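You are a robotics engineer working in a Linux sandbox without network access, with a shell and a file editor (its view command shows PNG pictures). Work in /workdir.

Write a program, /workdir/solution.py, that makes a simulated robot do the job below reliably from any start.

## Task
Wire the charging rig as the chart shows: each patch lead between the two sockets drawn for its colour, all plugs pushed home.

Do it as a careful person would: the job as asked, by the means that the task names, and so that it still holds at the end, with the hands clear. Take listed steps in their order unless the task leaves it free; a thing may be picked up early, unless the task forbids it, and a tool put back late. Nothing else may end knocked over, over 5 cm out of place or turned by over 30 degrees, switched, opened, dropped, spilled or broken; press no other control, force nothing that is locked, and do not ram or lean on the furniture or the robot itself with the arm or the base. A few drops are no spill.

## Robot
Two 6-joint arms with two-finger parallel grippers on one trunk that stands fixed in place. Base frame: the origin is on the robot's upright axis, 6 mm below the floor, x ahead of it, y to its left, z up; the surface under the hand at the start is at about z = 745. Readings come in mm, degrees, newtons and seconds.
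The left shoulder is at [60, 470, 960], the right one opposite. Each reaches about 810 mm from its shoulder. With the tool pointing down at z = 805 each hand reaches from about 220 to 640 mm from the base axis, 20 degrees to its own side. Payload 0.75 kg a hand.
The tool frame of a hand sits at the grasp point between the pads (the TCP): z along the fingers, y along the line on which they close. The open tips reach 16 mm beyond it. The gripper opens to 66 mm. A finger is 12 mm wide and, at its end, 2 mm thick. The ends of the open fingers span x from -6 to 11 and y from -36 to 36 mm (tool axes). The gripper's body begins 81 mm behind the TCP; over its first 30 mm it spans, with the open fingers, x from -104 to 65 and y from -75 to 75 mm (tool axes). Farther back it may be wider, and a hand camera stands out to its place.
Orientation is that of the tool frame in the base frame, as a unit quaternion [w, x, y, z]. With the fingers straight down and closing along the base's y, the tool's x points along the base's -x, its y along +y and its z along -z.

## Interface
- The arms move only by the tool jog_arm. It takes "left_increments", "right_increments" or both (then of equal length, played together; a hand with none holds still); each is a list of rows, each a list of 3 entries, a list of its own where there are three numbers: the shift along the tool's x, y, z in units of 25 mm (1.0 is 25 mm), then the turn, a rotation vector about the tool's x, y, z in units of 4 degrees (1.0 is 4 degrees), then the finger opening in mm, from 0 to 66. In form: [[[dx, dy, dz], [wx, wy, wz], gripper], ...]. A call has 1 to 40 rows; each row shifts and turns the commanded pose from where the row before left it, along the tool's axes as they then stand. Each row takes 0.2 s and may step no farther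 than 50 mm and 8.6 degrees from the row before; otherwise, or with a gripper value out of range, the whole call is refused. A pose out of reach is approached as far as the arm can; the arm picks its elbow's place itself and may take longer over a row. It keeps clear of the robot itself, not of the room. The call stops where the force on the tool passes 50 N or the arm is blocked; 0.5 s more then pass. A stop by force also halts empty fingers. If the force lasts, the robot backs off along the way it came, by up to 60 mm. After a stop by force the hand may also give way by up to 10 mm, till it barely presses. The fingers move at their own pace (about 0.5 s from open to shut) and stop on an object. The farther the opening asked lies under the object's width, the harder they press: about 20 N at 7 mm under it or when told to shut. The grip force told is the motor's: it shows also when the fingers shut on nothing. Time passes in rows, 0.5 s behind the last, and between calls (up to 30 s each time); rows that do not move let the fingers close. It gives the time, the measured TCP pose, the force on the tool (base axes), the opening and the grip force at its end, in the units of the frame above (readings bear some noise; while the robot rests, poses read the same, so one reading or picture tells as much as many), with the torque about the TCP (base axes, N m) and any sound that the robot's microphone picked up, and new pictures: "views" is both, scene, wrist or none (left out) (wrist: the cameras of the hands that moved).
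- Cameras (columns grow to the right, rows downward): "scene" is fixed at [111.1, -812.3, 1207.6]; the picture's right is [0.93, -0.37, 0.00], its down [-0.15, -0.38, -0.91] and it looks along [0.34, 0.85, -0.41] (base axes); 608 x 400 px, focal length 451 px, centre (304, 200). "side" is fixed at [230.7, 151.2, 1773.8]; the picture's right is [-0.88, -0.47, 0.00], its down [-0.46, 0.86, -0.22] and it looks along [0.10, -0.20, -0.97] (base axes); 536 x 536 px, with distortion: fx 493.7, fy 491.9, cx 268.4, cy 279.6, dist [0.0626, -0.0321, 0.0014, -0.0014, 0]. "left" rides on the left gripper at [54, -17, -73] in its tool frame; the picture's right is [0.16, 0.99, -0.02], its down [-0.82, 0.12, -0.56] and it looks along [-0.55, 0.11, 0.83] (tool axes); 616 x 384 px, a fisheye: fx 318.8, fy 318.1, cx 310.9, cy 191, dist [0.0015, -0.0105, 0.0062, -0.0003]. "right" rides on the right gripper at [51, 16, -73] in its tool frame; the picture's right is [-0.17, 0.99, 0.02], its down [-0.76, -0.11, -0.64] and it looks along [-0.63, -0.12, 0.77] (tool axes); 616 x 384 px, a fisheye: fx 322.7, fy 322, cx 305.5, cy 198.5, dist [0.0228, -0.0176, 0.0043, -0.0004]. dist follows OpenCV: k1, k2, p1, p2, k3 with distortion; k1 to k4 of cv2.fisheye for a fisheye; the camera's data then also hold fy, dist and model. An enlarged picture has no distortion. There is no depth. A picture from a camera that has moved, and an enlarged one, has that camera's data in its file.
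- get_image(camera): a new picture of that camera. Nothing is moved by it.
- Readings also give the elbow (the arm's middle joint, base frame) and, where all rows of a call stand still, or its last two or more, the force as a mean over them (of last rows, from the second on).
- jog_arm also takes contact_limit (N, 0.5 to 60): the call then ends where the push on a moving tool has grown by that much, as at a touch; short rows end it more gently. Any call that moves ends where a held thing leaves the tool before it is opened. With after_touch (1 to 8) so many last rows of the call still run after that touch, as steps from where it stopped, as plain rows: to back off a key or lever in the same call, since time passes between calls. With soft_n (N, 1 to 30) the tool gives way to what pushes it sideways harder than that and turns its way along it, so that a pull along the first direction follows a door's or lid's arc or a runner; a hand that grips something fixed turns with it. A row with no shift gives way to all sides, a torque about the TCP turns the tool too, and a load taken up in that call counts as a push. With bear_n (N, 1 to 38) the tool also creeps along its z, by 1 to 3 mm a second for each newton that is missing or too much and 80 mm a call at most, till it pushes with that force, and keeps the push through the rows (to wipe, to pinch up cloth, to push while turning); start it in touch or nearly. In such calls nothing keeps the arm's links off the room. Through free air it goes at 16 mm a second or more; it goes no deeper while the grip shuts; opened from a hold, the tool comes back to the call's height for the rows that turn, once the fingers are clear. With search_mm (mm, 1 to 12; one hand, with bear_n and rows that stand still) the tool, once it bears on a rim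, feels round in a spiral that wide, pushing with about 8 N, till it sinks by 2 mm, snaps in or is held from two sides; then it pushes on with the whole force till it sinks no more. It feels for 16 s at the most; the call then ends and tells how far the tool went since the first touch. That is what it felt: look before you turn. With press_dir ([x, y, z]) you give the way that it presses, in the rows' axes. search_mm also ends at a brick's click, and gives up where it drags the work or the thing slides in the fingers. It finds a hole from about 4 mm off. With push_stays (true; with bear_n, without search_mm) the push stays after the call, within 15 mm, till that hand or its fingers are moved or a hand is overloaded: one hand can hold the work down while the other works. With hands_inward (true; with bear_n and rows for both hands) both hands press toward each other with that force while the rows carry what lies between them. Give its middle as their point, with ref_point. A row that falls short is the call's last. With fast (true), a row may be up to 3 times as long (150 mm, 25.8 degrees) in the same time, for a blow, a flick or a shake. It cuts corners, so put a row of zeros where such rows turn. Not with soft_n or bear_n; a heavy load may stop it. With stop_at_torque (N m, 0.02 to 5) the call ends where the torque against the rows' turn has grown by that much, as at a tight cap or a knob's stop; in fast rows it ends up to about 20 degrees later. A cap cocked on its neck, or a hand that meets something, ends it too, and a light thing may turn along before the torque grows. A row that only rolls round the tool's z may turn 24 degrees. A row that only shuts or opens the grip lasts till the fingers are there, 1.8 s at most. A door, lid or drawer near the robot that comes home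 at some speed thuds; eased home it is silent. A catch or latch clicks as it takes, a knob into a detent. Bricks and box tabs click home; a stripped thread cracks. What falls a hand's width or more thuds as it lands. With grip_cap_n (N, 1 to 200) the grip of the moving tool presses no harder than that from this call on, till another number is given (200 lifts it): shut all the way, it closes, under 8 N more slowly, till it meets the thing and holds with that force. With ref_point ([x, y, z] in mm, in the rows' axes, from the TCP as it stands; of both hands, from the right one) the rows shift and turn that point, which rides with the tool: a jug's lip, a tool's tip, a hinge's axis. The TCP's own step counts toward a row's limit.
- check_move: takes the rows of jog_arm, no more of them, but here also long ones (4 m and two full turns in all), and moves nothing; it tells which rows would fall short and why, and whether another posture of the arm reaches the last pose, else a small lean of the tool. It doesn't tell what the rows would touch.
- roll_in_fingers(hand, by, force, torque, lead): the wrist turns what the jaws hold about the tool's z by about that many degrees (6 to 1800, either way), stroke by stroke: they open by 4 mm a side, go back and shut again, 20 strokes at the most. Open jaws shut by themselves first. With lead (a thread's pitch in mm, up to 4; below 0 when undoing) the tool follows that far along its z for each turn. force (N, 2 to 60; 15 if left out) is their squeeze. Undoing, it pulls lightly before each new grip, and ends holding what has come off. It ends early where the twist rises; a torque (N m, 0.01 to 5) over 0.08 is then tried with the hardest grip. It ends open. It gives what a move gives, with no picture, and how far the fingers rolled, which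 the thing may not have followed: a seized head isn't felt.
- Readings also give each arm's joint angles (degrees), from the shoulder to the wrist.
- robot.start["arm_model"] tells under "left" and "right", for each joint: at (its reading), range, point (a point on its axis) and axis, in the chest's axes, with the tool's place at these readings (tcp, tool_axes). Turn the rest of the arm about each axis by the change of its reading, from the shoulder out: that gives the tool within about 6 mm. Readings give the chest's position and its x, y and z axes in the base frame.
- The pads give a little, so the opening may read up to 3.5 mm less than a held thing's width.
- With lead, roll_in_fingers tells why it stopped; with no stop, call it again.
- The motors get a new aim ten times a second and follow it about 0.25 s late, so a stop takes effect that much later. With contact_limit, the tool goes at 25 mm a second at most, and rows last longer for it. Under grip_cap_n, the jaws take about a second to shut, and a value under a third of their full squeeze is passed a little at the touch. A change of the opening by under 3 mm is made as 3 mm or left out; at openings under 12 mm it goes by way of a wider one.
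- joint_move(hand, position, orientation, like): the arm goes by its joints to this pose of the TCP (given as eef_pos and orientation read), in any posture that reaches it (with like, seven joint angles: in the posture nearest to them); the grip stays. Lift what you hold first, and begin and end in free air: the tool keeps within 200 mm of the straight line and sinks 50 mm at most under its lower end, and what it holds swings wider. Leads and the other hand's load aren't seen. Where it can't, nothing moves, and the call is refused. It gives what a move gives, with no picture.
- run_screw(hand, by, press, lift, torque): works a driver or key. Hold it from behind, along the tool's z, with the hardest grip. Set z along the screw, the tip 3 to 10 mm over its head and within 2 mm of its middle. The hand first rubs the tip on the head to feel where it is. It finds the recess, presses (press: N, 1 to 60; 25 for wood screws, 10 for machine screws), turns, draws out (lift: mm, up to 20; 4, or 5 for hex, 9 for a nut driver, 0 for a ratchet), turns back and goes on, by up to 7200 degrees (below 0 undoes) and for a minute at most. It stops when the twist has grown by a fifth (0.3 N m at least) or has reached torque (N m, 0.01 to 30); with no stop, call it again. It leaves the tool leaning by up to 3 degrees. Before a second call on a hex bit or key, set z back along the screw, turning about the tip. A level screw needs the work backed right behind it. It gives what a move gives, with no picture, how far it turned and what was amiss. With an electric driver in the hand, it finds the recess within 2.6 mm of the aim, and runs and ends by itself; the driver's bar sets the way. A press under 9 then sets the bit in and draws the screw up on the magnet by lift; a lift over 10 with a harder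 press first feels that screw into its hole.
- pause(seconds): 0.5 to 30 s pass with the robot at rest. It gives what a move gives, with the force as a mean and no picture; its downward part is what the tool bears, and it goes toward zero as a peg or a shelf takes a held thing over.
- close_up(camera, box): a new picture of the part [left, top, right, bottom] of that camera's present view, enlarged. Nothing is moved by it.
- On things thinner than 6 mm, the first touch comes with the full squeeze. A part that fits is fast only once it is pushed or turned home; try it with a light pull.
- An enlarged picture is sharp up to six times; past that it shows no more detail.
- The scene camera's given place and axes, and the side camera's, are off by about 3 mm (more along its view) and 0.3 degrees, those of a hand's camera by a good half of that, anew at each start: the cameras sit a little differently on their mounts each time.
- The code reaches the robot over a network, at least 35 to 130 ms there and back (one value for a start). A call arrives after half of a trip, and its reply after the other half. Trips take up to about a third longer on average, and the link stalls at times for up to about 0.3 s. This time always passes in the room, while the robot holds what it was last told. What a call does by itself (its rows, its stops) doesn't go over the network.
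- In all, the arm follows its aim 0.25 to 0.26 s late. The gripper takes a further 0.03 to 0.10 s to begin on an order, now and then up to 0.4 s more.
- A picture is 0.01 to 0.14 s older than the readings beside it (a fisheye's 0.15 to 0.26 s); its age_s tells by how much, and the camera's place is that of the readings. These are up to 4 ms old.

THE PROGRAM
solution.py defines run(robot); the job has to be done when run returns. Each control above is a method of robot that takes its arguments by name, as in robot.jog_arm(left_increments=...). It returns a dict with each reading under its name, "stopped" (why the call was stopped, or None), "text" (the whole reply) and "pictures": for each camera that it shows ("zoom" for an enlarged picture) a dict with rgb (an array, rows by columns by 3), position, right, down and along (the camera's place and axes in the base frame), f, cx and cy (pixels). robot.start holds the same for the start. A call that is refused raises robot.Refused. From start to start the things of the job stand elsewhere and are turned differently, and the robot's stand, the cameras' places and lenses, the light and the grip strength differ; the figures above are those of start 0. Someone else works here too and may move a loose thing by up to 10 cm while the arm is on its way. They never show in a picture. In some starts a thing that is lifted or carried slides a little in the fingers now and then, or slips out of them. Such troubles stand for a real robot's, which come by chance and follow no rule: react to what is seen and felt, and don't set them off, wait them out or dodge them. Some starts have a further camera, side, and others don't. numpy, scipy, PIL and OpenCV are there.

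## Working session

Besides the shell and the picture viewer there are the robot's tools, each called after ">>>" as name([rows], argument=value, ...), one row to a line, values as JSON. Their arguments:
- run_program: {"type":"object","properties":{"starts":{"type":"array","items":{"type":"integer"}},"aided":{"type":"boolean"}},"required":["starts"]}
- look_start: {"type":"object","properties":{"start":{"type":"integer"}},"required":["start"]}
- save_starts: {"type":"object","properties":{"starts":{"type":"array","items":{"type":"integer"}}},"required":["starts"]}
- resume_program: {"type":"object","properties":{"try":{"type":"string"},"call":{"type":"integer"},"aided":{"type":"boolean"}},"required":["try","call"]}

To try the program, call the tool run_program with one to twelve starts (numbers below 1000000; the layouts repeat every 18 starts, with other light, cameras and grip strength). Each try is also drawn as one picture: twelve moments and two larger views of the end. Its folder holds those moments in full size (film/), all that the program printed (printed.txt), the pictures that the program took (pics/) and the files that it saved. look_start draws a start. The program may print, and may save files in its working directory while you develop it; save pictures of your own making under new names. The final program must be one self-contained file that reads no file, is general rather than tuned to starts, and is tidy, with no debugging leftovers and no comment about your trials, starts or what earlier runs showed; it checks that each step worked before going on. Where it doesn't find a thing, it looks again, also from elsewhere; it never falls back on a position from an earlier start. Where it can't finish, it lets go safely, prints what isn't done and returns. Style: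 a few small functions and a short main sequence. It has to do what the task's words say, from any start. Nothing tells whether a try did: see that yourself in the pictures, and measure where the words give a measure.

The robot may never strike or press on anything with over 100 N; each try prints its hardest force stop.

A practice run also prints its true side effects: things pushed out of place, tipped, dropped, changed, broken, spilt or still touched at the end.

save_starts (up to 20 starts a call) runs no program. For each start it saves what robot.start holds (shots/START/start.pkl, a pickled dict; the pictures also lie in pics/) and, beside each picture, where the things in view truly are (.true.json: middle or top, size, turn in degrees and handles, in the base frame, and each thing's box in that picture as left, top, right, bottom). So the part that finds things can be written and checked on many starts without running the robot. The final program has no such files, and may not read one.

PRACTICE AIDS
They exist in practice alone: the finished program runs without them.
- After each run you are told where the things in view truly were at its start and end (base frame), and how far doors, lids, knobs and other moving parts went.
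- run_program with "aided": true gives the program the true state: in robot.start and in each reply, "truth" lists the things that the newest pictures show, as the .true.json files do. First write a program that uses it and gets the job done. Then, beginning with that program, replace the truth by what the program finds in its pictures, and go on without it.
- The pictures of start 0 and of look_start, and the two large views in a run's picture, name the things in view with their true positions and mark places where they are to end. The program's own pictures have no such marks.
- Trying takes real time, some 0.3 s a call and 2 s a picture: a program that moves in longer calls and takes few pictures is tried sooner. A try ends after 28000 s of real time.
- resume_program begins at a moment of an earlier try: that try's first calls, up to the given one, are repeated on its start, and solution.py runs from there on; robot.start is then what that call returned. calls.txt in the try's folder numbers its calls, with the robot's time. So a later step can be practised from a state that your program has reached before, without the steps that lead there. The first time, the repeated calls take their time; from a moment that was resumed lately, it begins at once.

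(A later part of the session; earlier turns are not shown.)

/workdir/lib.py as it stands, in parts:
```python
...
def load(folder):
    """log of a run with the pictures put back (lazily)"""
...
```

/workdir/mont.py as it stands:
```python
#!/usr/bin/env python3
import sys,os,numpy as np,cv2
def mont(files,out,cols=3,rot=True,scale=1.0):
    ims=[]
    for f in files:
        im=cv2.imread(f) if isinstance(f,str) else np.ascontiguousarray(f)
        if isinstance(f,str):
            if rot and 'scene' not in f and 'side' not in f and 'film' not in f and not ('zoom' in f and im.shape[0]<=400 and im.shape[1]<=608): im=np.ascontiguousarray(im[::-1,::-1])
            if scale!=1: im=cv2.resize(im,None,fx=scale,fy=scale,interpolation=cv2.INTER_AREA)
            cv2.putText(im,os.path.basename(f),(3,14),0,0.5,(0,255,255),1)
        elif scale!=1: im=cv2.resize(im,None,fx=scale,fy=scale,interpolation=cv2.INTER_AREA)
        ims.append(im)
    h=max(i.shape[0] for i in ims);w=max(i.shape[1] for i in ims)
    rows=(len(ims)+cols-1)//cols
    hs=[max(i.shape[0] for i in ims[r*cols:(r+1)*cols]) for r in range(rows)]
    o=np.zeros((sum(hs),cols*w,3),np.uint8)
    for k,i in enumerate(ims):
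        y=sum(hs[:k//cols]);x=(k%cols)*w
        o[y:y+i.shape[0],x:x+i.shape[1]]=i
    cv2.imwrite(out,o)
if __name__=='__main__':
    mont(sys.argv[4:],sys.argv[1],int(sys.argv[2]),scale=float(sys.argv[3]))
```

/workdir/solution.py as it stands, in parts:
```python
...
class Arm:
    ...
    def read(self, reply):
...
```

>>> run_program(starts=[5403,5404,5405,5409,5411,5417,5412,5402,5406,5413,5408,5400])

```text
start 5403: the program ran to its end; ended at 1149 s after 622 calls; force stops 0; side effects: none; picture: runs/032_start5403/film.png
truly, at the start (base frame, mm): red patch lead middle [391.0, 199.0, 741.0]; red patch plug middle [477.0, 252.0, 745.0], turned -73.0 degrees; red patch plug middle [492.0, 202.0, 745.0], turned -73.0 degrees; yellow patch lead middle [305.0, 278.0, 741.0]; yellow patch plug middle [383.0, 349.0, 745.0], turned -61.0 degrees; yellow patch plug middle [407.0, 304.0, 745.0], turned -61.0 degrees; purple patch lead middle [382.0, -93.0, 741.0]; purple patch plug middle [439.0, -17.0, 745.0], turned -59.0 degrees; purple patch plug middle [482.0, -54.0, 745.0], turned -54.0 degrees; black patch lead middle [354.0, 24.0, 741.0]; black patch plug middle [421.0, 106.0, 745.0], turned -54.0 degrees; black patch plug middle [452.0, 64.0, 745.0], turned -54.0 degrees; blue patch lead middle [405.0, -334.0, 741.0]; blue patch plug middle [490.0, -280.0, 745.0], turned -72.0 degrees; blue patch plug middle [506.0, -330.0, 745.0], turned -72.0 degrees; green patch lead middle [388.0, -128.0, 744.0]
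truly, at the end (base frame, mm): red patch lead middle [435.0, 257.0, 763.0]; red patch plug middle [526.0, 318.0, 781.0], turned -87.0 degrees; red patch plug middle [531.0, 205.0, 781.0], turned -87.0 degrees; yellow patch lead middle [441.0, 173.0, 756.0]; yellow patch plug middle [528.0, 278.0, 781.0], turned -87.0 degrees; yellow patch plug middle [538.0, 76.0, 781.0], turned -87.0 degrees; purple patch lead middle [450.0, -32.0, 762.0]; purple patch plug middle [540.0, 29.0, 781.0], turned -87.0 degrees; purple patch plug middle [545.0, -84.0, 781.0], turned -87.0 degrees; black patch lead middle [444.0, 51.0, 761.0]; black patch plug middle [534.0, 151.0, 781.0], turned -87.0 degrees; black patch plug middle [543.0, -42.0, 781.0], turned -88.0 degrees; blue patch lead middle [456.0, -188.0, 767.0]; blue patch plug middle [548.0, -127.0, 781.0], turned -87.0 degrees; blue patch plug middle [553.0, -240.0, 781.0], turned -87.0 degrees; green patch lead middle [462.0, -223.0, 762.0]

start 5404: the program ran to its end; ended at 1154 s after 652 calls; force stops 0; side effects: none; picture: runs/032_start5404/film.png
truly, at the start (base frame, mm): red patch lead middle [303.0, 146.0, 746.0]; red patch plug middle [379.0, 215.0, 750.0], turned -62.0 degrees; red patch plug middle [403.0, 169.0, 750.0], turned -62.0 degrees; yellow patch lead middle [301.0, 296.0, 744.0]; yellow patch plug middle [404.0, 320.0, 750.0], turned -91.0 degrees; yellow patch plug middle [403.0, 268.0, 750.0], turned -91.0 degrees; purple patch lead middle [428.0, -48.0, 747.0]; purple patch plug middle [531.0, -45.0, 750.0], turned -103.0 degrees; purple patch plug middle [519.0, -96.0, 750.0], turned -103.0 degrees; black patch lead middle [362.0, 50.0, 747.0]; black patch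 plug middle [460.0, 93.0, 750.0], turned -81.0 degrees; black patch plug middle [469.0, 41.0, 750.0], turned -81.0 degrees; blue patch lead middle [423.0, -275.0, 747.0]; blue patch plug middle [524.0, -291.0, 750.0], turned -114.0 degrees; blue patch plug middle [503.0, -338.0, 750.0], turned -114.0 degrees; green patch lead middle [369.0, -214.0, 748.0]
truly, at the end (base frame, mm): red patch lead middle [461.0, 264.0, 768.0]; red patch plug middle [556.0, 319.0, 789.0], turned -91.0 degrees; red patch plug middle [553.0, 206.0, 789.0], turned -91.0 degrees; yellow patch lead middle [457.0, 179.0, 768.0]; yellow patch plug middle [555.0, 276.0, 789.0], turned -91.0 degrees; yellow patch plug middle [550.0, 76.0, 789.0], turned -92.0 degrees; purple patch lead middle [453.0, -26.0, 770.0]; purple patch plug middle [549.0, 27.0, 789.0], turned -91.0 degrees; purple patch plug middle [547.0, -84.0, 789.0], turned -92.0 degrees; black patch lead middle [452.0, 56.0, 770.0]; black patch plug middle [552.0, 149.0, 789.0], turned -91.0 degrees; black patch plug middle [548.0, -39.0, 789.0], turned -92.0 degrees; blue patch lead middle [450.0, -182.0, 770.0]; blue patch plug middle [546.0, -129.0, 789.0], turned -91.0 degrees; blue patch plug middle [543.0, -240.0, 789.0], turned -91.0 degrees; green patch lead middle [448.0, -229.0, 772.0]

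start 5405: the program ran to its end; ended at 1096 s after 593 calls; force stops 0; side effects: none; picture: runs/032_start5405/film.png
truly, at the start (base frame, mm): red patch lead middle [376.0, 189.0, 744.0]; red patch plug middle [451.0, 258.0, 747.0], turned -62.0 degrees; red patch plug middle [474.0, 212.0, 747.0], turned -61.0 degrees; yellow patch lead middle [290.0, 322.0, 744.0]; yellow patch plug middle [375.0, 386.0, 747.0], turned -67.0 degrees; yellow patch plug middle [395.0, 339.0, 747.0], turned -67.0 degrees; purple patch lead middle [381.0, -66.0, 744.0]; purple patch plug middle [454.0, 4.0, 747.0], turned -61.0 degrees; purple patch plug middle [479.0, -42.0, 747.0], turned -61.0 degrees; black patch lead middle [308.0, 78.0, 744.0]; black patch plug middle [400.0, 110.0, 747.0], turned -85.0 degrees; black patch plug middle [420.0, 61.0, 747.0], turned -93.0 degrees; blue patch lead middle [295.0, -218.0, 745.0]; blue patch plug middle [396.0, -210.0, 747.0], turned -99.0 degrees; blue patch plug middle [387.0, -257.0, 747.0], turned -100.0 degrees; green patch lead middle [368.0, -162.0, 744.0]
truly, at the end (base frame, mm): red patch lead middle [393.0, 284.0, 765.0]; red patch plug middle [482.0, 358.0, 785.0], turned -87.0 degrees; red patch plug middle [486.0, 245.0, 785.0], turned -88.0 degrees; yellow patch lead middle [396.0, 231.0, 767.0]; yellow patch plug middle [483.0, 317.0, 785.0], turned -88.0 degrees; yellow patch plug middle [491.0, 116.0, 785.0], turned -88.0 degrees; purple patch lead middle [402.0, 8.0, 764.0]; purple patch plug middle [493.0, 68.0, 785.0], turned -86.0 degrees; purple patch plug middle [498.0, -44.0, 785.0], turned -88.0 degrees; black patch lead middle [400.0, 88.0, 765.0]; black patch plug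 middle [488.0, 190.0, 785.0], turned -87.0 degrees; black patch plug middle [496.0, -1.0, 785.0], turned -88.0 degrees; blue patch lead middle [411.0, -158.0, 764.0]; blue patch plug middle [499.0, -88.0, 785.0], turned -88.0 degrees; blue patch plug middle [504.0, -200.0, 785.0], turned -88.0 degrees; green patch lead middle [412.0, -180.0, 765.0]

start 5409: the program ran to its end; ended at 1353 s after 743 calls; force stops 0; side effects: none; picture: runs/032_start5409/film.png
truly, at the start (base frame, mm): red patch lead middle [298.0, 370.0, 751.0]; red patch plug middle [397.0, 348.0, 754.0], turned -117.0 degrees; red patch plug middle [373.0, 302.0, 754.0], turned -117.0 degrees; yellow patch lead middle [349.0, 454.0, 751.0]; yellow patch plug middle [451.0, 483.0, 754.0], turned -88.0 degrees; yellow patch plug middle [453.0, 431.0, 754.0], turned -88.0 degrees; purple patch lead middle [331.0, -14.0, 751.0]; purple patch plug middle [400.0, 53.0, 754.0], turned -67.0 degrees; purple patch plug middle [438.0, 8.0, 754.0], turned -63.0 degrees; black patch lead middle [296.0, 121.0, 751.0]; black patch plug middle [390.0, 172.0, 754.0], turned -76.0 degrees; black patch plug middle [402.0, 121.0, 754.0], turned -76.0 degrees; blue patch lead middle [323.0, -134.0, 751.0]; blue patch plug middle [422.0, -158.0, 754.0], turned -118.0 degrees; blue patch plug middle [397.0, -203.0, 754.0], turned -118.0 degrees; green patch lead middle [311.0, -50.0, 752.0]
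truly, at the end (base frame, mm): red patch lead middle [376.0, 358.0, 773.0]; red patch plug middle [473.0, 411.0, 792.0], turned -93.0 degrees; red patch plug middle [467.0, 298.0, 792.0], turned -93.0 degrees; yellow patch lead middle [373.0, 272.0, 767.0]; yellow patch plug middle [471.0, 370.0, 792.0], turned -93.0 degrees; yellow patch plug middle [461.0, 169.0, 792.0], turned -93.0 degrees; purple patch lead middle [363.0, 69.0, 772.0]; purple patch plug middle [459.0, 121.0, 792.0], turned -93.0 degrees; purple patch plug middle [454.0, 9.0, 792.0], turned -93.0 degrees; black patch lead middle [365.0, 157.0, 769.0]; black patch plug middle [465.0, 243.0, 792.0], turned -92.0 degrees; black patch plug middle [456.0, 52.0, 792.0], turned -93.0 degrees; blue patch lead middle [355.0, -87.0, 773.0]; blue patch plug middle [452.0, -35.0, 792.0], turned -92.0 degrees; blue patch plug middle [447.0, -147.0, 792.0], turned -93.0 degrees; green patch lead middle [353.0, -131.0, 775.0]

start 5411: the program ran to its end; ended at 1387 s after 720 calls; force stops 0; side effects: none; picture: runs/032_start5411/film.png
truly, at the start (base frame, mm): red patch lead middle [351.0, 244.0, 747.0]; red patch plug middle [431.0, 305.0, 750.0], turned -68.0 degrees; red patch plug middle [451.0, 257.0, 750.0], turned -68.0 degrees; yellow patch lead middle [354.0, 520.0, 747.0]; yellow patch plug middle [458.0, 506.0, 750.0], turned -112.0 degrees; yellow patch plug middle [439.0, 458.0, 750.0], turned -112.0 degrees; purple patch lead middle [371.0, 86.0, 747.0]; purple patch plug middle [471.0, 117.0, 750.0], turned -106.0 degrees; purple patch plug middle [457.0, 67.0, 750.0], turned -106.0 degrees; black patch lead middle [255.0, 183.0, 747.0]; black patch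 plug middle [358.0, 159.0, 750.0], turned -116.0 degrees; black patch plug middle [334.0, 113.0, 750.0], turned -118.0 degrees; blue patch lead middle [309.0, -172.0, 747.0]; blue patch plug middle [396.0, -122.0, 750.0], turned -75.0 degrees; blue patch plug middle [409.0, -172.0, 750.0], turned -75.0 degrees; green patch lead middle [313.0, -79.0, 747.0]
truly, at the end (base frame, mm): red patch lead middle [385.0, 369.0, 766.0]; red patch plug middle [472.0, 431.0, 787.0], turned -85.0 degrees; red patch plug middle [482.0, 318.0, 787.0], turned -85.0 degrees; yellow patch lead middle [392.0, 283.0, 765.0]; yellow patch plug middle [476.0, 391.0, 787.0], turned -85.0 degrees; yellow patch plug middle [493.0, 189.0, 787.0], turned -85.0 degrees; purple patch lead middle [414.0, 65.0, 766.0]; purple patch plug middle [497.0, 143.0, 787.0], turned -85.0 degrees; purple patch plug middle [507.0, 30.0, 787.0], turned -85.0 degrees; black patch lead middle [401.0, 170.0, 765.0]; black patch plug middle [487.0, 265.0, 787.0], turned -85.0 degrees; black patch plug middle [503.0, 71.0, 787.0], turned -85.0 degrees; blue patch lead middle [426.0, -82.0, 769.0]; blue patch plug middle [511.0, -12.0, 787.0], turned -85.0 degrees; blue patch plug middle [521.0, -126.0, 787.0], turned -85.0 degrees; green patch lead middle [426.0, -121.0, 771.0]

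start 5417: the program ran to its end; ended at 1641 s after 874 calls; force stops 1, the hardest at 50 N; side effects: none; picture: runs/032_start5417/film.png
truly, at the start (base frame, mm): red patch lead middle [362.0, 126.0, 744.0]; red patch plug middle [446.0, 185.0, 746.0], turned -70.0 degrees; red patch plug middle [464.0, 136.0, 746.0], turned -70.0 degrees; yellow patch lead middle [302.0, 231.0, 743.0]; yellow patch plug middle [391.0, 290.0, 746.0], turned -71.0 degrees; yellow patch plug middle [408.0, 241.0, 746.0], turned -71.0 degrees; purple patch lead middle [409.0, -150.0, 744.0]; purple patch plug middle [490.0, -87.0, 746.0], turned -66.0 degrees; purple patch plug middle [509.0, -134.0, 746.0], turned -67.0 degrees; black patch lead middle [336.0, 52.0, 744.0]; black patch plug middle [442.0, 34.0, 746.0], turned -114.0 degrees; black patch plug middle [421.0, -14.0, 746.0], turned -114.0 degrees; blue patch lead middle [425.0, -292.0, 743.0]; blue patch plug middle [525.0, -269.0, 746.0], turned -92.0 degrees; blue patch plug middle [524.0, -321.0, 746.0], turned -92.0 degrees; green patch lead middle [419.0, -215.0, 744.0]
truly, at the end (base frame, mm): red patch lead middle [430.0, 188.0, 764.0]; red patch plug middle [508.0, 277.0, 785.0], turned -83.0 degrees; red patch plug middle [521.0, 165.0, 785.0], turned -83.0 degrees; yellow patch lead middle [429.0, 123.0, 764.0]; yellow patch plug middle [513.0, 234.0, 785.0], turned -83.0 degrees; yellow patch plug middle [536.0, 36.0, 785.0], turned -84.0 degrees; purple patch lead middle [481.0, -116.0, 769.0]; purple patch plug middle [541.0, -13.0, 785.0], turned -83.0 degrees; purple patch plug middle [554.0, -124.0, 785.0], turned -83.0 degrees; black patch lead middle [451.0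, 38.0, 769.0]; black patch plug middle [527.0, 108.0, 785.0], turned -84.0 degrees; black patch plug middle [549.0, -79.0, 785.0], turned -84.0 degrees; blue patch lead middle [475.0, -243.0, 761.0]; blue patch plug middle [559.0, -168.0, 785.0], turned -83.0 degrees; blue patch plug middle [572.0, -278.0, 785.0], turned -83.0 degrees; green patch lead middle [490.0, -256.0, 766.0]

start 5412: the program ran to its end; ended at 1275 s after 705 calls; force stops 0; side effects: none; picture: runs/032_start5412/film.png
truly, at the start (base frame, mm): red patch lead middle [361.0, 145.0, 750.0]; red patch plug middle [425.0, 222.0, 753.0], turned -54.0 degrees; red patch plug middle [455.0, 180.0, 753.0], turned -54.0 degrees; yellow patch lead middle [374.0, 299.0, 750.0]; yellow patch plug middle [472.0, 335.0, 753.0], turned -84.0 degrees; yellow patch plug middle [478.0, 283.0, 753.0], turned -84.0 degrees; purple patch lead middle [350.0, -41.0, 752.0]; purple patch plug middle [448.0, -13.0, 753.0], turned -91.0 degrees; purple patch plug middle [445.0, -62.0, 753.0], turned -83.0 degrees; black patch lead middle [334.0, -22.0, 751.0]; black patch plug middle [386.0, 71.0, 753.0], turned -46.0 degrees; black patch plug middle [419.0, 32.0, 754.0], turned -44.0 degrees; blue patch lead middle [429.0, -293.0, 750.0]; blue patch plug middle [520.0, -252.0, 753.0], turned -81.0 degrees; blue patch plug middle [528.0, -303.0, 753.0], turned -81.0 degrees; green patch lead middle [433.0, -104.0, 750.0]
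truly, at the end (base frame, mm): red patch lead middle [422.0, 251.0, 769.0]; red patch plug middle [508.0, 317.0, 789.0], turned -84.0 degrees; red patch plug middle [520.0, 204.0, 789.0], turned -84.0 degrees; yellow patch lead middle [429.0, 172.0, 770.0]; yellow patch plug middle [512.0, 278.0, 789.0], turned -84.0 degrees; yellow patch plug middle [533.0, 75.0, 789.0], turned -85.0 degrees; purple patch lead middle [452.0, -37.0, 771.0]; purple patch plug middle [538.0, 30.0, 789.0], turned -84.0 degrees; purple patch plug middle [549.0, -84.0, 789.0], turned -84.0 degrees; black patch lead middle [444.0, 50.0, 764.0]; black patch plug middle [525.0, 152.0, 789.0], turned -84.0 degrees; black patch plug middle [545.0, -43.0, 789.0], turned -84.0 degrees; blue patch lead middle [469.0, -195.0, 768.0]; blue patch plug middle [553.0, -125.0, 789.0], turned -84.0 degrees; blue patch plug middle [565.0, -239.0, 789.0], turned -84.0 degrees; green patch lead middle [472.0, -237.0, 773.0]

start 5402: the program ran to its end; ended at 1199 s after 633 calls; force stops 0; side effects: none; picture: runs/032_start5402/film.png
truly, at the start (base frame, mm): red patch lead middle [331.0, 246.0, 746.0]; red patch plug middle [430.0, 221.0, 749.0], turned -119.0 degrees; red patch plug middle [405.0, 176.0, 749.0], turned -119.0 degrees; yellow patch lead middle [299.0, 326.0, 746.0]; yellow patch plug middle [380.0, 396.0, 749.0], turned -63.0 degrees; yellow patch plug middle [404.0, 349.0, 749.0], turned -63.0 degrees; purple patch lead middle [323.0, -102.0, 745.0]; purple patch plug middle [402.0, -38.0, 749.0], turned -65.0 degrees; purple patch plug middle [424.0, -85.0, 749.0], turned -65.0 degrees; black patch lead middle [320.0, 131.0, 745.0]; black patch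 plug middle [423.0, 108.0, 749.0], turned -117.0 degrees; black patch plug middle [400.0, 61.0, 749.0], turned -117.0 degrees; blue patch lead middle [320.0, -256.0, 747.0]; blue patch plug middle [404.0, -326.0, 749.0], turned -139.0 degrees; blue patch plug middle [375.0, -321.0, 749.0], turned -119.0 degrees; green patch lead middle [313.0, -192.0, 745.0]
truly, at the end (base frame, mm): red patch lead middle [380.0, 230.0, 771.0]; red patch plug middle [443.0, 325.0, 787.0], turned -88.0 degrees; red patch plug middle [444.0, 212.0, 787.0], turned -89.0 degrees; yellow patch lead middle [362.0, 207.0, 770.0]; yellow patch plug middle [443.0, 284.0, 787.0], turned -89.0 degrees; yellow patch plug middle [445.0, 83.0, 787.0], turned -90.0 degrees; purple patch lead middle [353.0, -22.0, 766.0]; purple patch plug middle [446.0, 35.0, 787.0], turned -89.0 degrees; purple patch plug middle [447.0, -77.0, 787.0], turned -90.0 degrees; black patch lead middle [350.0, 60.0, 763.0]; black patch plug middle [444.0, 156.0, 787.0], turned -89.0 degrees; black patch plug middle [446.0, -33.0, 786.0], turned -90.0 degrees; blue patch lead middle [362.0, -199.0, 776.0]; blue patch plug middle [448.0, -233.0, 786.0], turned 123.0 degrees; blue patch plug middle [447.0, -122.0, 787.0], turned -89.0 degrees; green patch lead middle [356.0, -212.0, 768.0]

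start 5406: the program ran to its end; ended at 1198 s after 680 calls; force stops 0; side effects: none; picture: runs/032_start5406/film.png
truly, at the start (base frame, mm): red patch lead middle [324.0, 104.0, 744.0]; red patch plug middle [407.0, 164.0, 747.0], turned -68.0 degrees; red patch plug middle [425.0, 116.0, 747.0], turned -68.0 degrees; yellow patch lead middle [374.0, 255.0, 744.0]; yellow patch plug middle [480.0, 262.0, 747.0], turned -100.0 degrees; yellow patch plug middle [471.0, 211.0, 747.0], turned -100.0 degrees; purple patch lead middle [434.0, -88.0, 744.0]; purple patch plug middle [535.0, -73.0, 747.0], turned -96.0 degrees; purple patch plug middle [529.0, -125.0, 747.0], turned -96.0 degrees; black patch lead middle [351.0, 45.0, 744.0]; black patch plug middle [458.0, 52.0, 747.0], turned -101.0 degrees; black patch plug middle [447.0, 1.0, 747.0], turned -101.0 degrees; blue patch lead middle [361.0, -366.0, 744.0]; blue patch plug middle [437.0, -297.0, 747.0], turned -63.0 degrees; blue patch plug middle [461.0, -343.0, 747.0], turned -63.0 degrees; green patch lead middle [439.0, -249.0, 744.0]
truly, at the end (base frame, mm): red patch lead middle [466.0, 205.0, 764.0]; red patch plug middle [558.0, 269.0, 785.0], turned -90.0 degrees; red patch plug middle [557.0, 156.0, 785.0], turned -90.0 degrees; yellow patch lead middle [462.0, 126.0, 765.0]; yellow patch plug middle [557.0, 227.0, 785.0], turned -90.0 degrees; yellow patch plug middle [556.0, 26.0, 785.0], turned -91.0 degrees; purple patch lead middle [462.0, -77.0, 765.0]; purple patch plug middle [556.0, -22.0, 785.0], turned -90.0 degrees; purple patch plug middle [555.0, -134.0, 785.0], turned -91.0 degrees; black patch lead middle [482.0, 44.0, 774.0]; black patch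 plug middle [557.0, 100.0, 785.0], turned -91.0 degrees; black patch plug middle [555.0, -90.0, 785.0], turned -91.0 degrees; blue patch lead middle [463.0, -236.0, 761.0]; blue patch plug middle [555.0, -178.0, 785.0], turned -90.0 degrees; blue patch plug middle [554.0, -290.0, 785.0], turned -90.0 degrees; green patch lead middle [462.0, -276.0, 764.0]

start 5413: the program ran to its end; ended at 1195 s after 687 calls; force stops 0; side effects: none; picture: runs/032_start5413/film.png
truly, at the start (base frame, mm): red patch lead middle [333.0, 237.0, 746.0]; red patch plug middle [426.0, 276.0, 749.0], turned -82.0 degrees; red patch plug middle [433.0, 225.0, 749.0], turned -82.0 degrees; yellow patch lead middle [402.0, 482.0, 746.0]; yellow patch plug middle [500.0, 445.0, 749.0], turned -125.0 degrees; yellow patch plug middle [470.0, 402.0, 749.0], turned -125.0 degrees; purple patch lead middle [343.0, 52.0, 746.0]; purple patch plug middle [444.0, 63.0, 749.0], turned -99.0 degrees; purple patch plug middle [435.0, 12.0, 749.0], turned -99.0 degrees; black patch lead middle [260.0, 91.0, 746.0]; black patch plug middle [356.0, 118.0, 749.0], turned -89.0 degrees; black patch plug middle [367.0, 69.0, 749.0], turned -90.0 degrees; blue patch lead middle [324.0, -221.0, 746.0]; blue patch plug middle [415.0, -178.0, 749.0], turned -79.0 degrees; blue patch plug middle [425.0, -229.0, 749.0], turned -79.0 degrees; green patch lead middle [340.0, -39.0, 746.0]
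truly, at the end (base frame, mm): red patch lead middle [403.0, 328.0, 764.0]; red patch plug middle [496.0, 388.0, 786.0], turned -90.0 degrees; red patch plug middle [495.0, 275.0, 786.0], turned -91.0 degrees; yellow patch lead middle [401.0, 249.0, 767.0]; yellow patch plug middle [496.0, 347.0, 786.0], turned -90.0 degrees; yellow patch plug middle [494.0, 145.0, 786.0], turned -91.0 degrees; purple patch lead middle [401.0, 44.0, 765.0]; purple patch plug middle [494.0, 99.0, 786.0], turned -90.0 degrees; purple patch plug middle [493.0, -15.0, 786.0], turned -91.0 degrees; black patch lead middle [399.0, 128.0, 765.0]; black patch plug middle [495.0, 221.0, 786.0], turned -90.0 degrees; black patch plug middle [493.0, 27.0, 786.0], turned -91.0 degrees; blue patch lead middle [399.0, -115.0, 766.0]; blue patch plug middle [492.0, -57.0, 786.0], turned -90.0 degrees; blue patch plug middle [492.0, -171.0, 786.0], turned -91.0 degrees; green patch lead middle [405.0, -144.0, 763.0]

start 5408: the program ran to its end; ended at 1272 s after 696 calls; force stops 0; side effects: none; picture: runs/032_start5408/film.png
truly, at the start (base frame, mm): red patch lead middle [340.0, 157.0, 747.0]; red patch plug middle [434.0, 202.0, 749.0], turned -78.0 degrees; red patch plug middle [442.0, 149.0, 749.0], turned -79.0 degrees; yellow patch lead middle [444.0, 318.0, 746.0]; yellow patch plug middle [539.0, 366.0, 749.0], turned -77.0 degrees; yellow patch plug middle [551.0, 315.0, 749.0], turned -77.0 degrees; purple patch lead middle [368.0, -17.0, 746.0]; purple patch plug middle [465.0, -48.0, 749.0], turned -122.0 degrees; purple patch plug middle [437.0, -92.0, 749.0], turned -122.0 degrees; black patch lead middle [383.0, 93.0, 746.0]; black patch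 plug middle [491.0, 94.0, 749.0], turned -104.0 degrees; black patch plug middle [479.0, 43.0, 749.0], turned -103.0 degrees; blue patch lead middle [322.0, -272.0, 747.0]; blue patch plug middle [414.0, -224.0, 750.0], turned -76.0 degrees; blue patch plug middle [425.0, -276.0, 749.0], turned -77.0 degrees; green patch lead middle [390.0, -234.0, 746.0]
truly, at the end (base frame, mm): red patch lead middle [473.0, 261.0, 775.0]; red patch plug middle [574.0, 305.0, 788.0], turned -96.0 degrees; red patch plug middle [562.0, 193.0, 788.0], turned -96.0 degrees; yellow patch lead middle [465.0, 169.0, 767.0]; yellow patch plug middle [570.0, 262.0, 788.0], turned -96.0 degrees; yellow patch plug middle [548.0, 64.0, 788.0], turned -96.0 degrees; purple patch lead middle [443.0, -29.0, 768.0]; purple patch plug middle [542.0, 15.0, 788.0], turned -96.0 degrees; purple patch plug middle [530.0, -95.0, 788.0], turned -96.0 degrees; black patch lead middle [450.0, 54.0, 765.0]; black patch plug middle [556.0, 136.0, 788.0], turned -96.0 degrees; black patch plug middle [535.0, -50.0, 788.0], turned -97.0 degrees; blue patch lead middle [427.0, -199.0, 766.0]; blue patch plug middle [525.0, -140.0, 788.0], turned -96.0 degrees; blue patch plug middle [513.0, -250.0, 788.0], turned -96.0 degrees; green patch lead middle [425.0, -219.0, 767.0]

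start 5400: the program ran to its end; ended at 1153 s after 631 calls; force stops 0; side effects: none; picture: runs/032_start5400/film.png
truly, at the start (base frame, mm): red patch lead middle [380.0, 96.0, 749.0]; red patch plug middle [471.0, 149.0, 752.0], turned -73.0 degrees; red patch plug middle [480.0, 95.0, 752.0], turned -74.0 degrees; yellow patch lead middle [392.0, 309.0, 748.0]; yellow patch plug middle [497.0, 294.0, 752.0], turned -112.0 degrees; yellow patch plug middle [478.0, 246.0, 752.0], turned -112.0 degrees; purple patch lead middle [338.0, -138.0, 748.0]; purple patch plug middle [439.0, -121.0, 752.0], turned -95.0 degrees; purple patch plug middle [434.0, -173.0, 752.0], turned -95.0 degrees; black patch lead middle [360.0, 9.0, 749.0]; black patch plug middle [458.0, -29.0, 752.0], turned -124.0 degrees; black patch plug middle [430.0, -74.0, 752.0], turned -127.0 degrees; blue patch lead middle [280.0, -362.0, 749.0]; blue patch plug middle [378.0, -331.0, 752.0], turned -87.0 degrees; blue patch plug middle [379.0, -383.0, 752.0], turned -89.0 degrees; green patch lead middle [296.0, -291.0, 748.0]
truly, at the end (base frame, mm): red patch lead middle [432.0, 148.0, 768.0]; red patch plug middle [517.0, 231.0, 790.0], turned -94.0 degrees; red patch plug middle [509.0, 119.0, 790.0], turned -94.0 degrees; yellow patch lead middle [413.0, 95.0, 765.0]; yellow patch plug middle [514.0, 189.0, 790.0], turned -94.0 degrees; yellow patch plug middle [499.0, -11.0, 790.0], turned -95.0 degrees; purple patch lead middle [398.0, -108.0, 770.0]; purple patch plug middle [496.0, -59.0, 790.0], turned -94.0 degrees; purple patch plug middle [488.0, -171.0, 790.0], turned -94.0 degrees; black patch lead middle [411.0, -4.0, 765.0]; black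 patch plug middle [505.0, 62.0, 790.0], turned -94.0 degrees; black patch plug middle [491.0, -126.0, 790.0], turned -94.0 degrees; blue patch lead middle [386.0, -264.0, 772.0]; blue patch plug middle [485.0, -215.0, 790.0], turned -94.0 degrees; blue patch plug middle [476.0, -326.0, 790.0], turned -94.0 degrees; green patch lead middle [384.0, -308.0, 770.0]
```

```bash
cd /workdir; md5sum solution.py; wc -c runs/032_*/printed.txt | tail -1; head -3 runs/032_start5417/calls.txt | cut -c1-250; grep -iE "stop|thud|slip|left the|leaves|out of reach" runs/032_*/calls.txt | cut -c1-260 | head -20; cat > t49.py <<'E'
import glob,os,sys,cv2,numpy as np
from mont import mont
ims=[]
for d in sorted(glob.glob('runs/%s*/'%sys.argv[1])):
    fs=sorted(glob.glob(d+'pics/*_zoom.png'),key=lambda f:int(os.path.basename(f).split('_')[0]))[-12:]
    for k,f in enumerate(fs):
        im=cv2.resize((np.sqrt(cv2.imread(f)/255.)*255).astype(np.uint8)[::-1,::-1],(150,150),interpolation=cv2.INTER_AREA)
        if k==0: cv2.putText(im,d.split('start')[1][:-1],(2,145),0,.5,(0,0,0),2)
        ims.append(im)
mont(ims,'tmp/m.png',12,scale=1)
E
python t49.py 032
```

```text
5a54072e06f802f17781b291747b0dfa  solution.py
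0 total
1 3.5 s jog_arm
2 3.5 s get_image
3 3.6 s get_image
```

View /workdir/tmp/m.png

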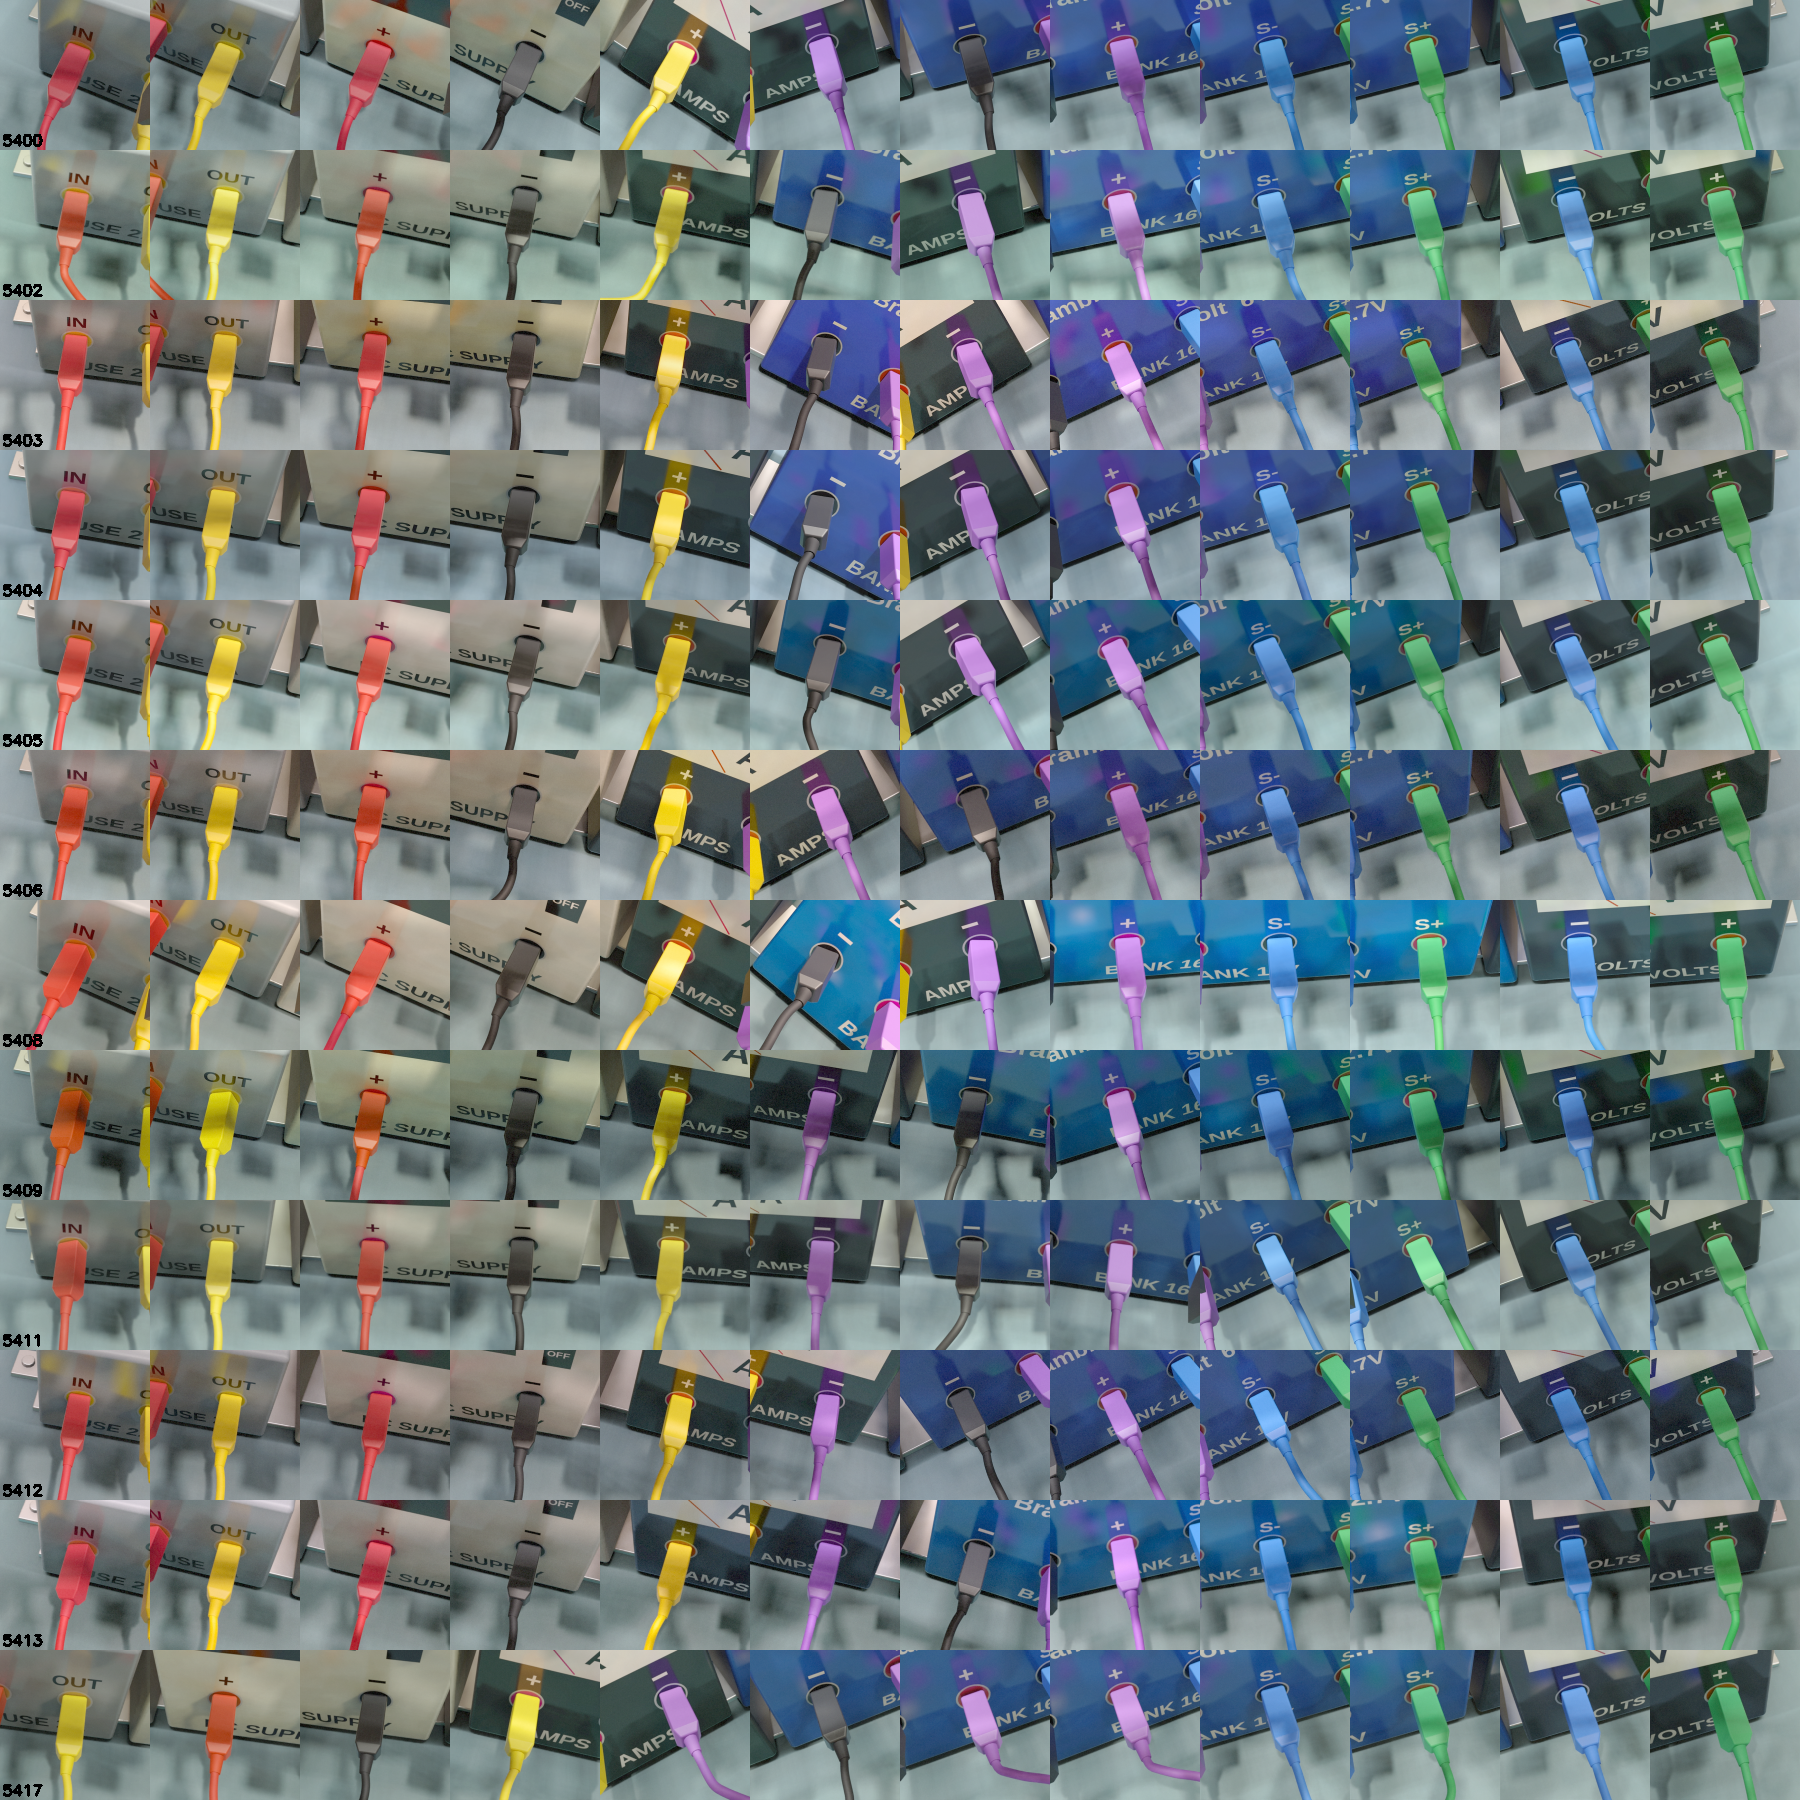

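```bash
cd /workdir && ls runs/032_start5417; awk '{$1="";$2="";print}' runs/032_start5417/calls.txt | sort | uniq -c; python - <<'E'
import glob,pickle,collections
for run in('029','031'):
    c=collections.Counter()
    for d in sorted(glob.glob('runs/%s*/log.pkl'%run)):
        for n,kw,r in pickle.load(open(d,'rb')):
            if r.get('heard'): c[r['heard']]+=1
            if r.get('stopped'): c[r['stopped'].split(':')[1][:40]]+=1
    print(run,c)
E
```

```text
calls.txt
film
film.png
pics
printed.txt
solution.py
     74   s close_up
    229   s get_image
    571   s jog_arm
029 Counter({'snap': 143, ' the force on the tool passed its limit ': 7})
031 Counter({'snap': 144})
```

```bash
cd /workdir && cat > t50.py <<'E'
import glob,os,sys,cv2,numpy as np
from mont import mont
d='runs/032_start5417/'
calls=[l.split() for l in open(d+'calls.txt')]; zc=[int(c[0]) for c in calls if c[-1]=='close_up']
fs=sorted(glob.glob(d+'pics/*_zoom.png'),key=lambda f:int(os.path.basename(f).split('_')[0])); ims=[]
for k,f in list(zip(zc,fs))[-48:]:
    im=cv2.resize((np.sqrt(cv2.imread(f)/255.)*255).astype(np.uint8)[::-1,::-1],(160,160),interpolation=cv2.INTER_AREA)
    cv2.putText(im,str(k),(2,155),0,.5,(0,0,255),2); ims.append(im)
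mont(ims,'tmp/m.png',10,scale=1)
E
python t50.py && echo ok
```

```text
ok
```

```bash
cd /workdir && md5sum solution.py final_v1.py && wc -l solution.py && python -c "import ast;ast.parse(open('solution.py').read());print('ok')" && grep -n "open(\|imwrite\|pickle\|truth" solution.py | head; ls runs/032; ls runs/032/*5417* | head -20
```

```text
5a54072e06f802f17781b291747b0dfa  solution.py
5a54072e06f802f17781b291747b0dfa  final_v1.py
1309 solution.py
okls: cannot access 'runs/032': No such file or directory
ls: cannot access 'runs/032/*5417*': No such file or directory
```

View /workdir/tmp/m.png

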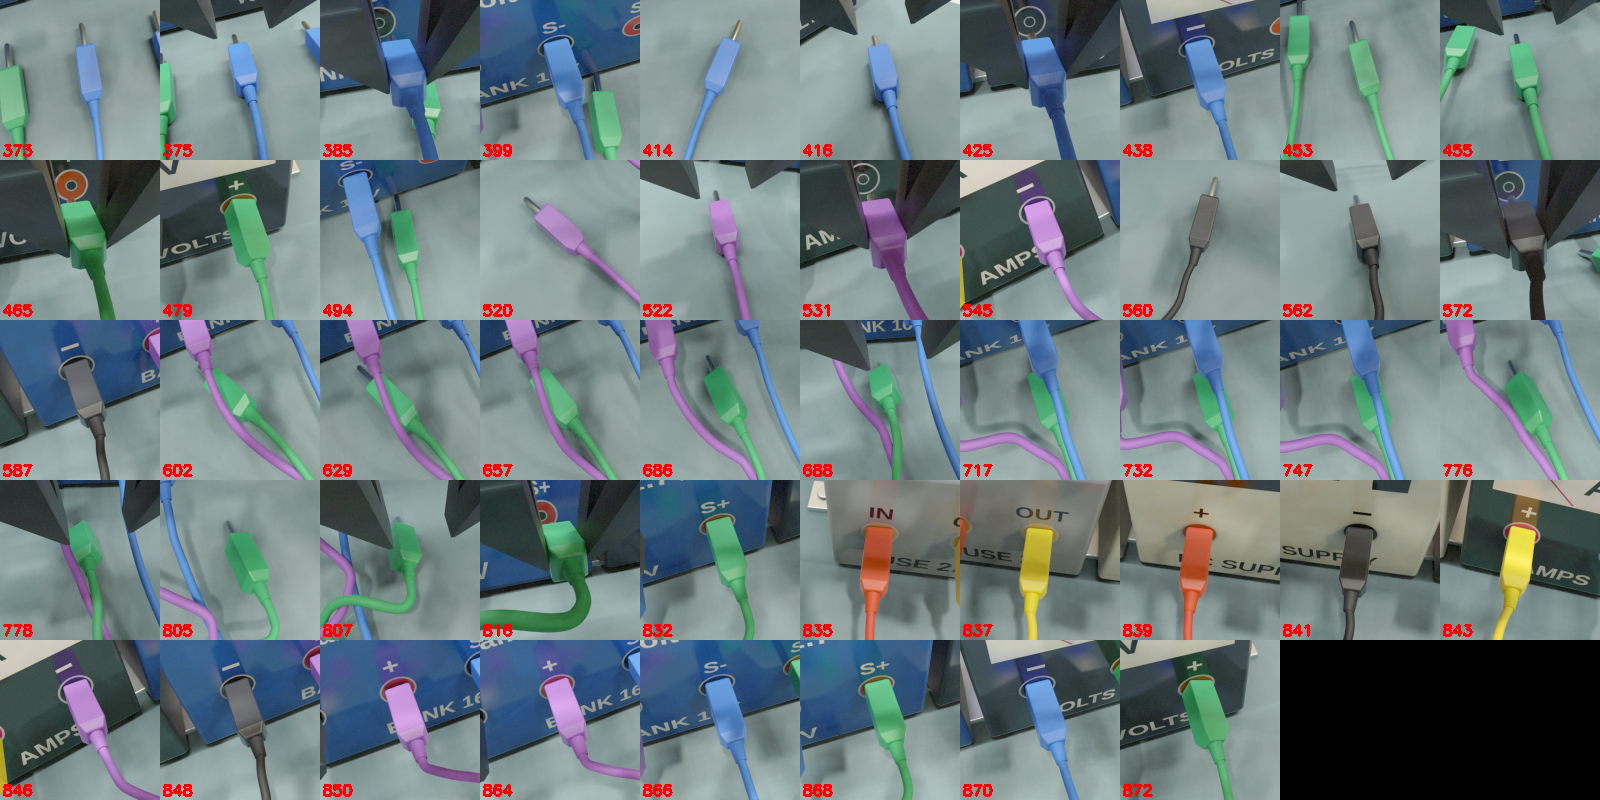

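```bash
cd /workdir && ls -d runs/*032* ; d=$(ls -d runs/*032*5417* | head -1); echo $d; ls $d | head; echo "printed:"; cat $d/printed.txt | head; wc -l $d/calls.txt; grep -n -i "stop\|force" $d/calls.txt | head -20; sed -n 848,868p $d/calls.txt | cut -c1-220
```

```text
runs/032_start5400
runs/032_start5402
runs/032_start5403
runs/032_start5404
runs/032_start5405
runs/032_start5406
runs/032_start5408
runs/032_start5409
runs/032_start5411
runs/032_start5412
runs/032_start5413
runs/032_start5417
runs/032_start5417
calls.txt
film
film.png
pics
printed.txt
solution.py
printed:
874 runs/032_start5417/calls.txt
848 1584.2 s close_up
849 1586.8 s jog_arm
850 1586.9 s close_up
851 1590.7 s jog_arm
852 1592.1 s jog_arm
853 1593.3 s jog_arm
854 1594.9 s jog_arm
855 1599.3 s jog_arm
856 1604.1 s jog_arm
857 1608.5 s jog_arm
858 1612.9 s jog_arm
859 1617.3 s jog_arm
860 1619.3 s jog_arm
861 1620.9 s jog_arm
862 1623.1 s jog_arm
863 1624.9 s jog_arm
864 1625.0 s close_up
865 1627.4 s jog_arm
866 1627.5 s close_up
867 1630.0 s jog_arm
868 1630.1 s close_up
```

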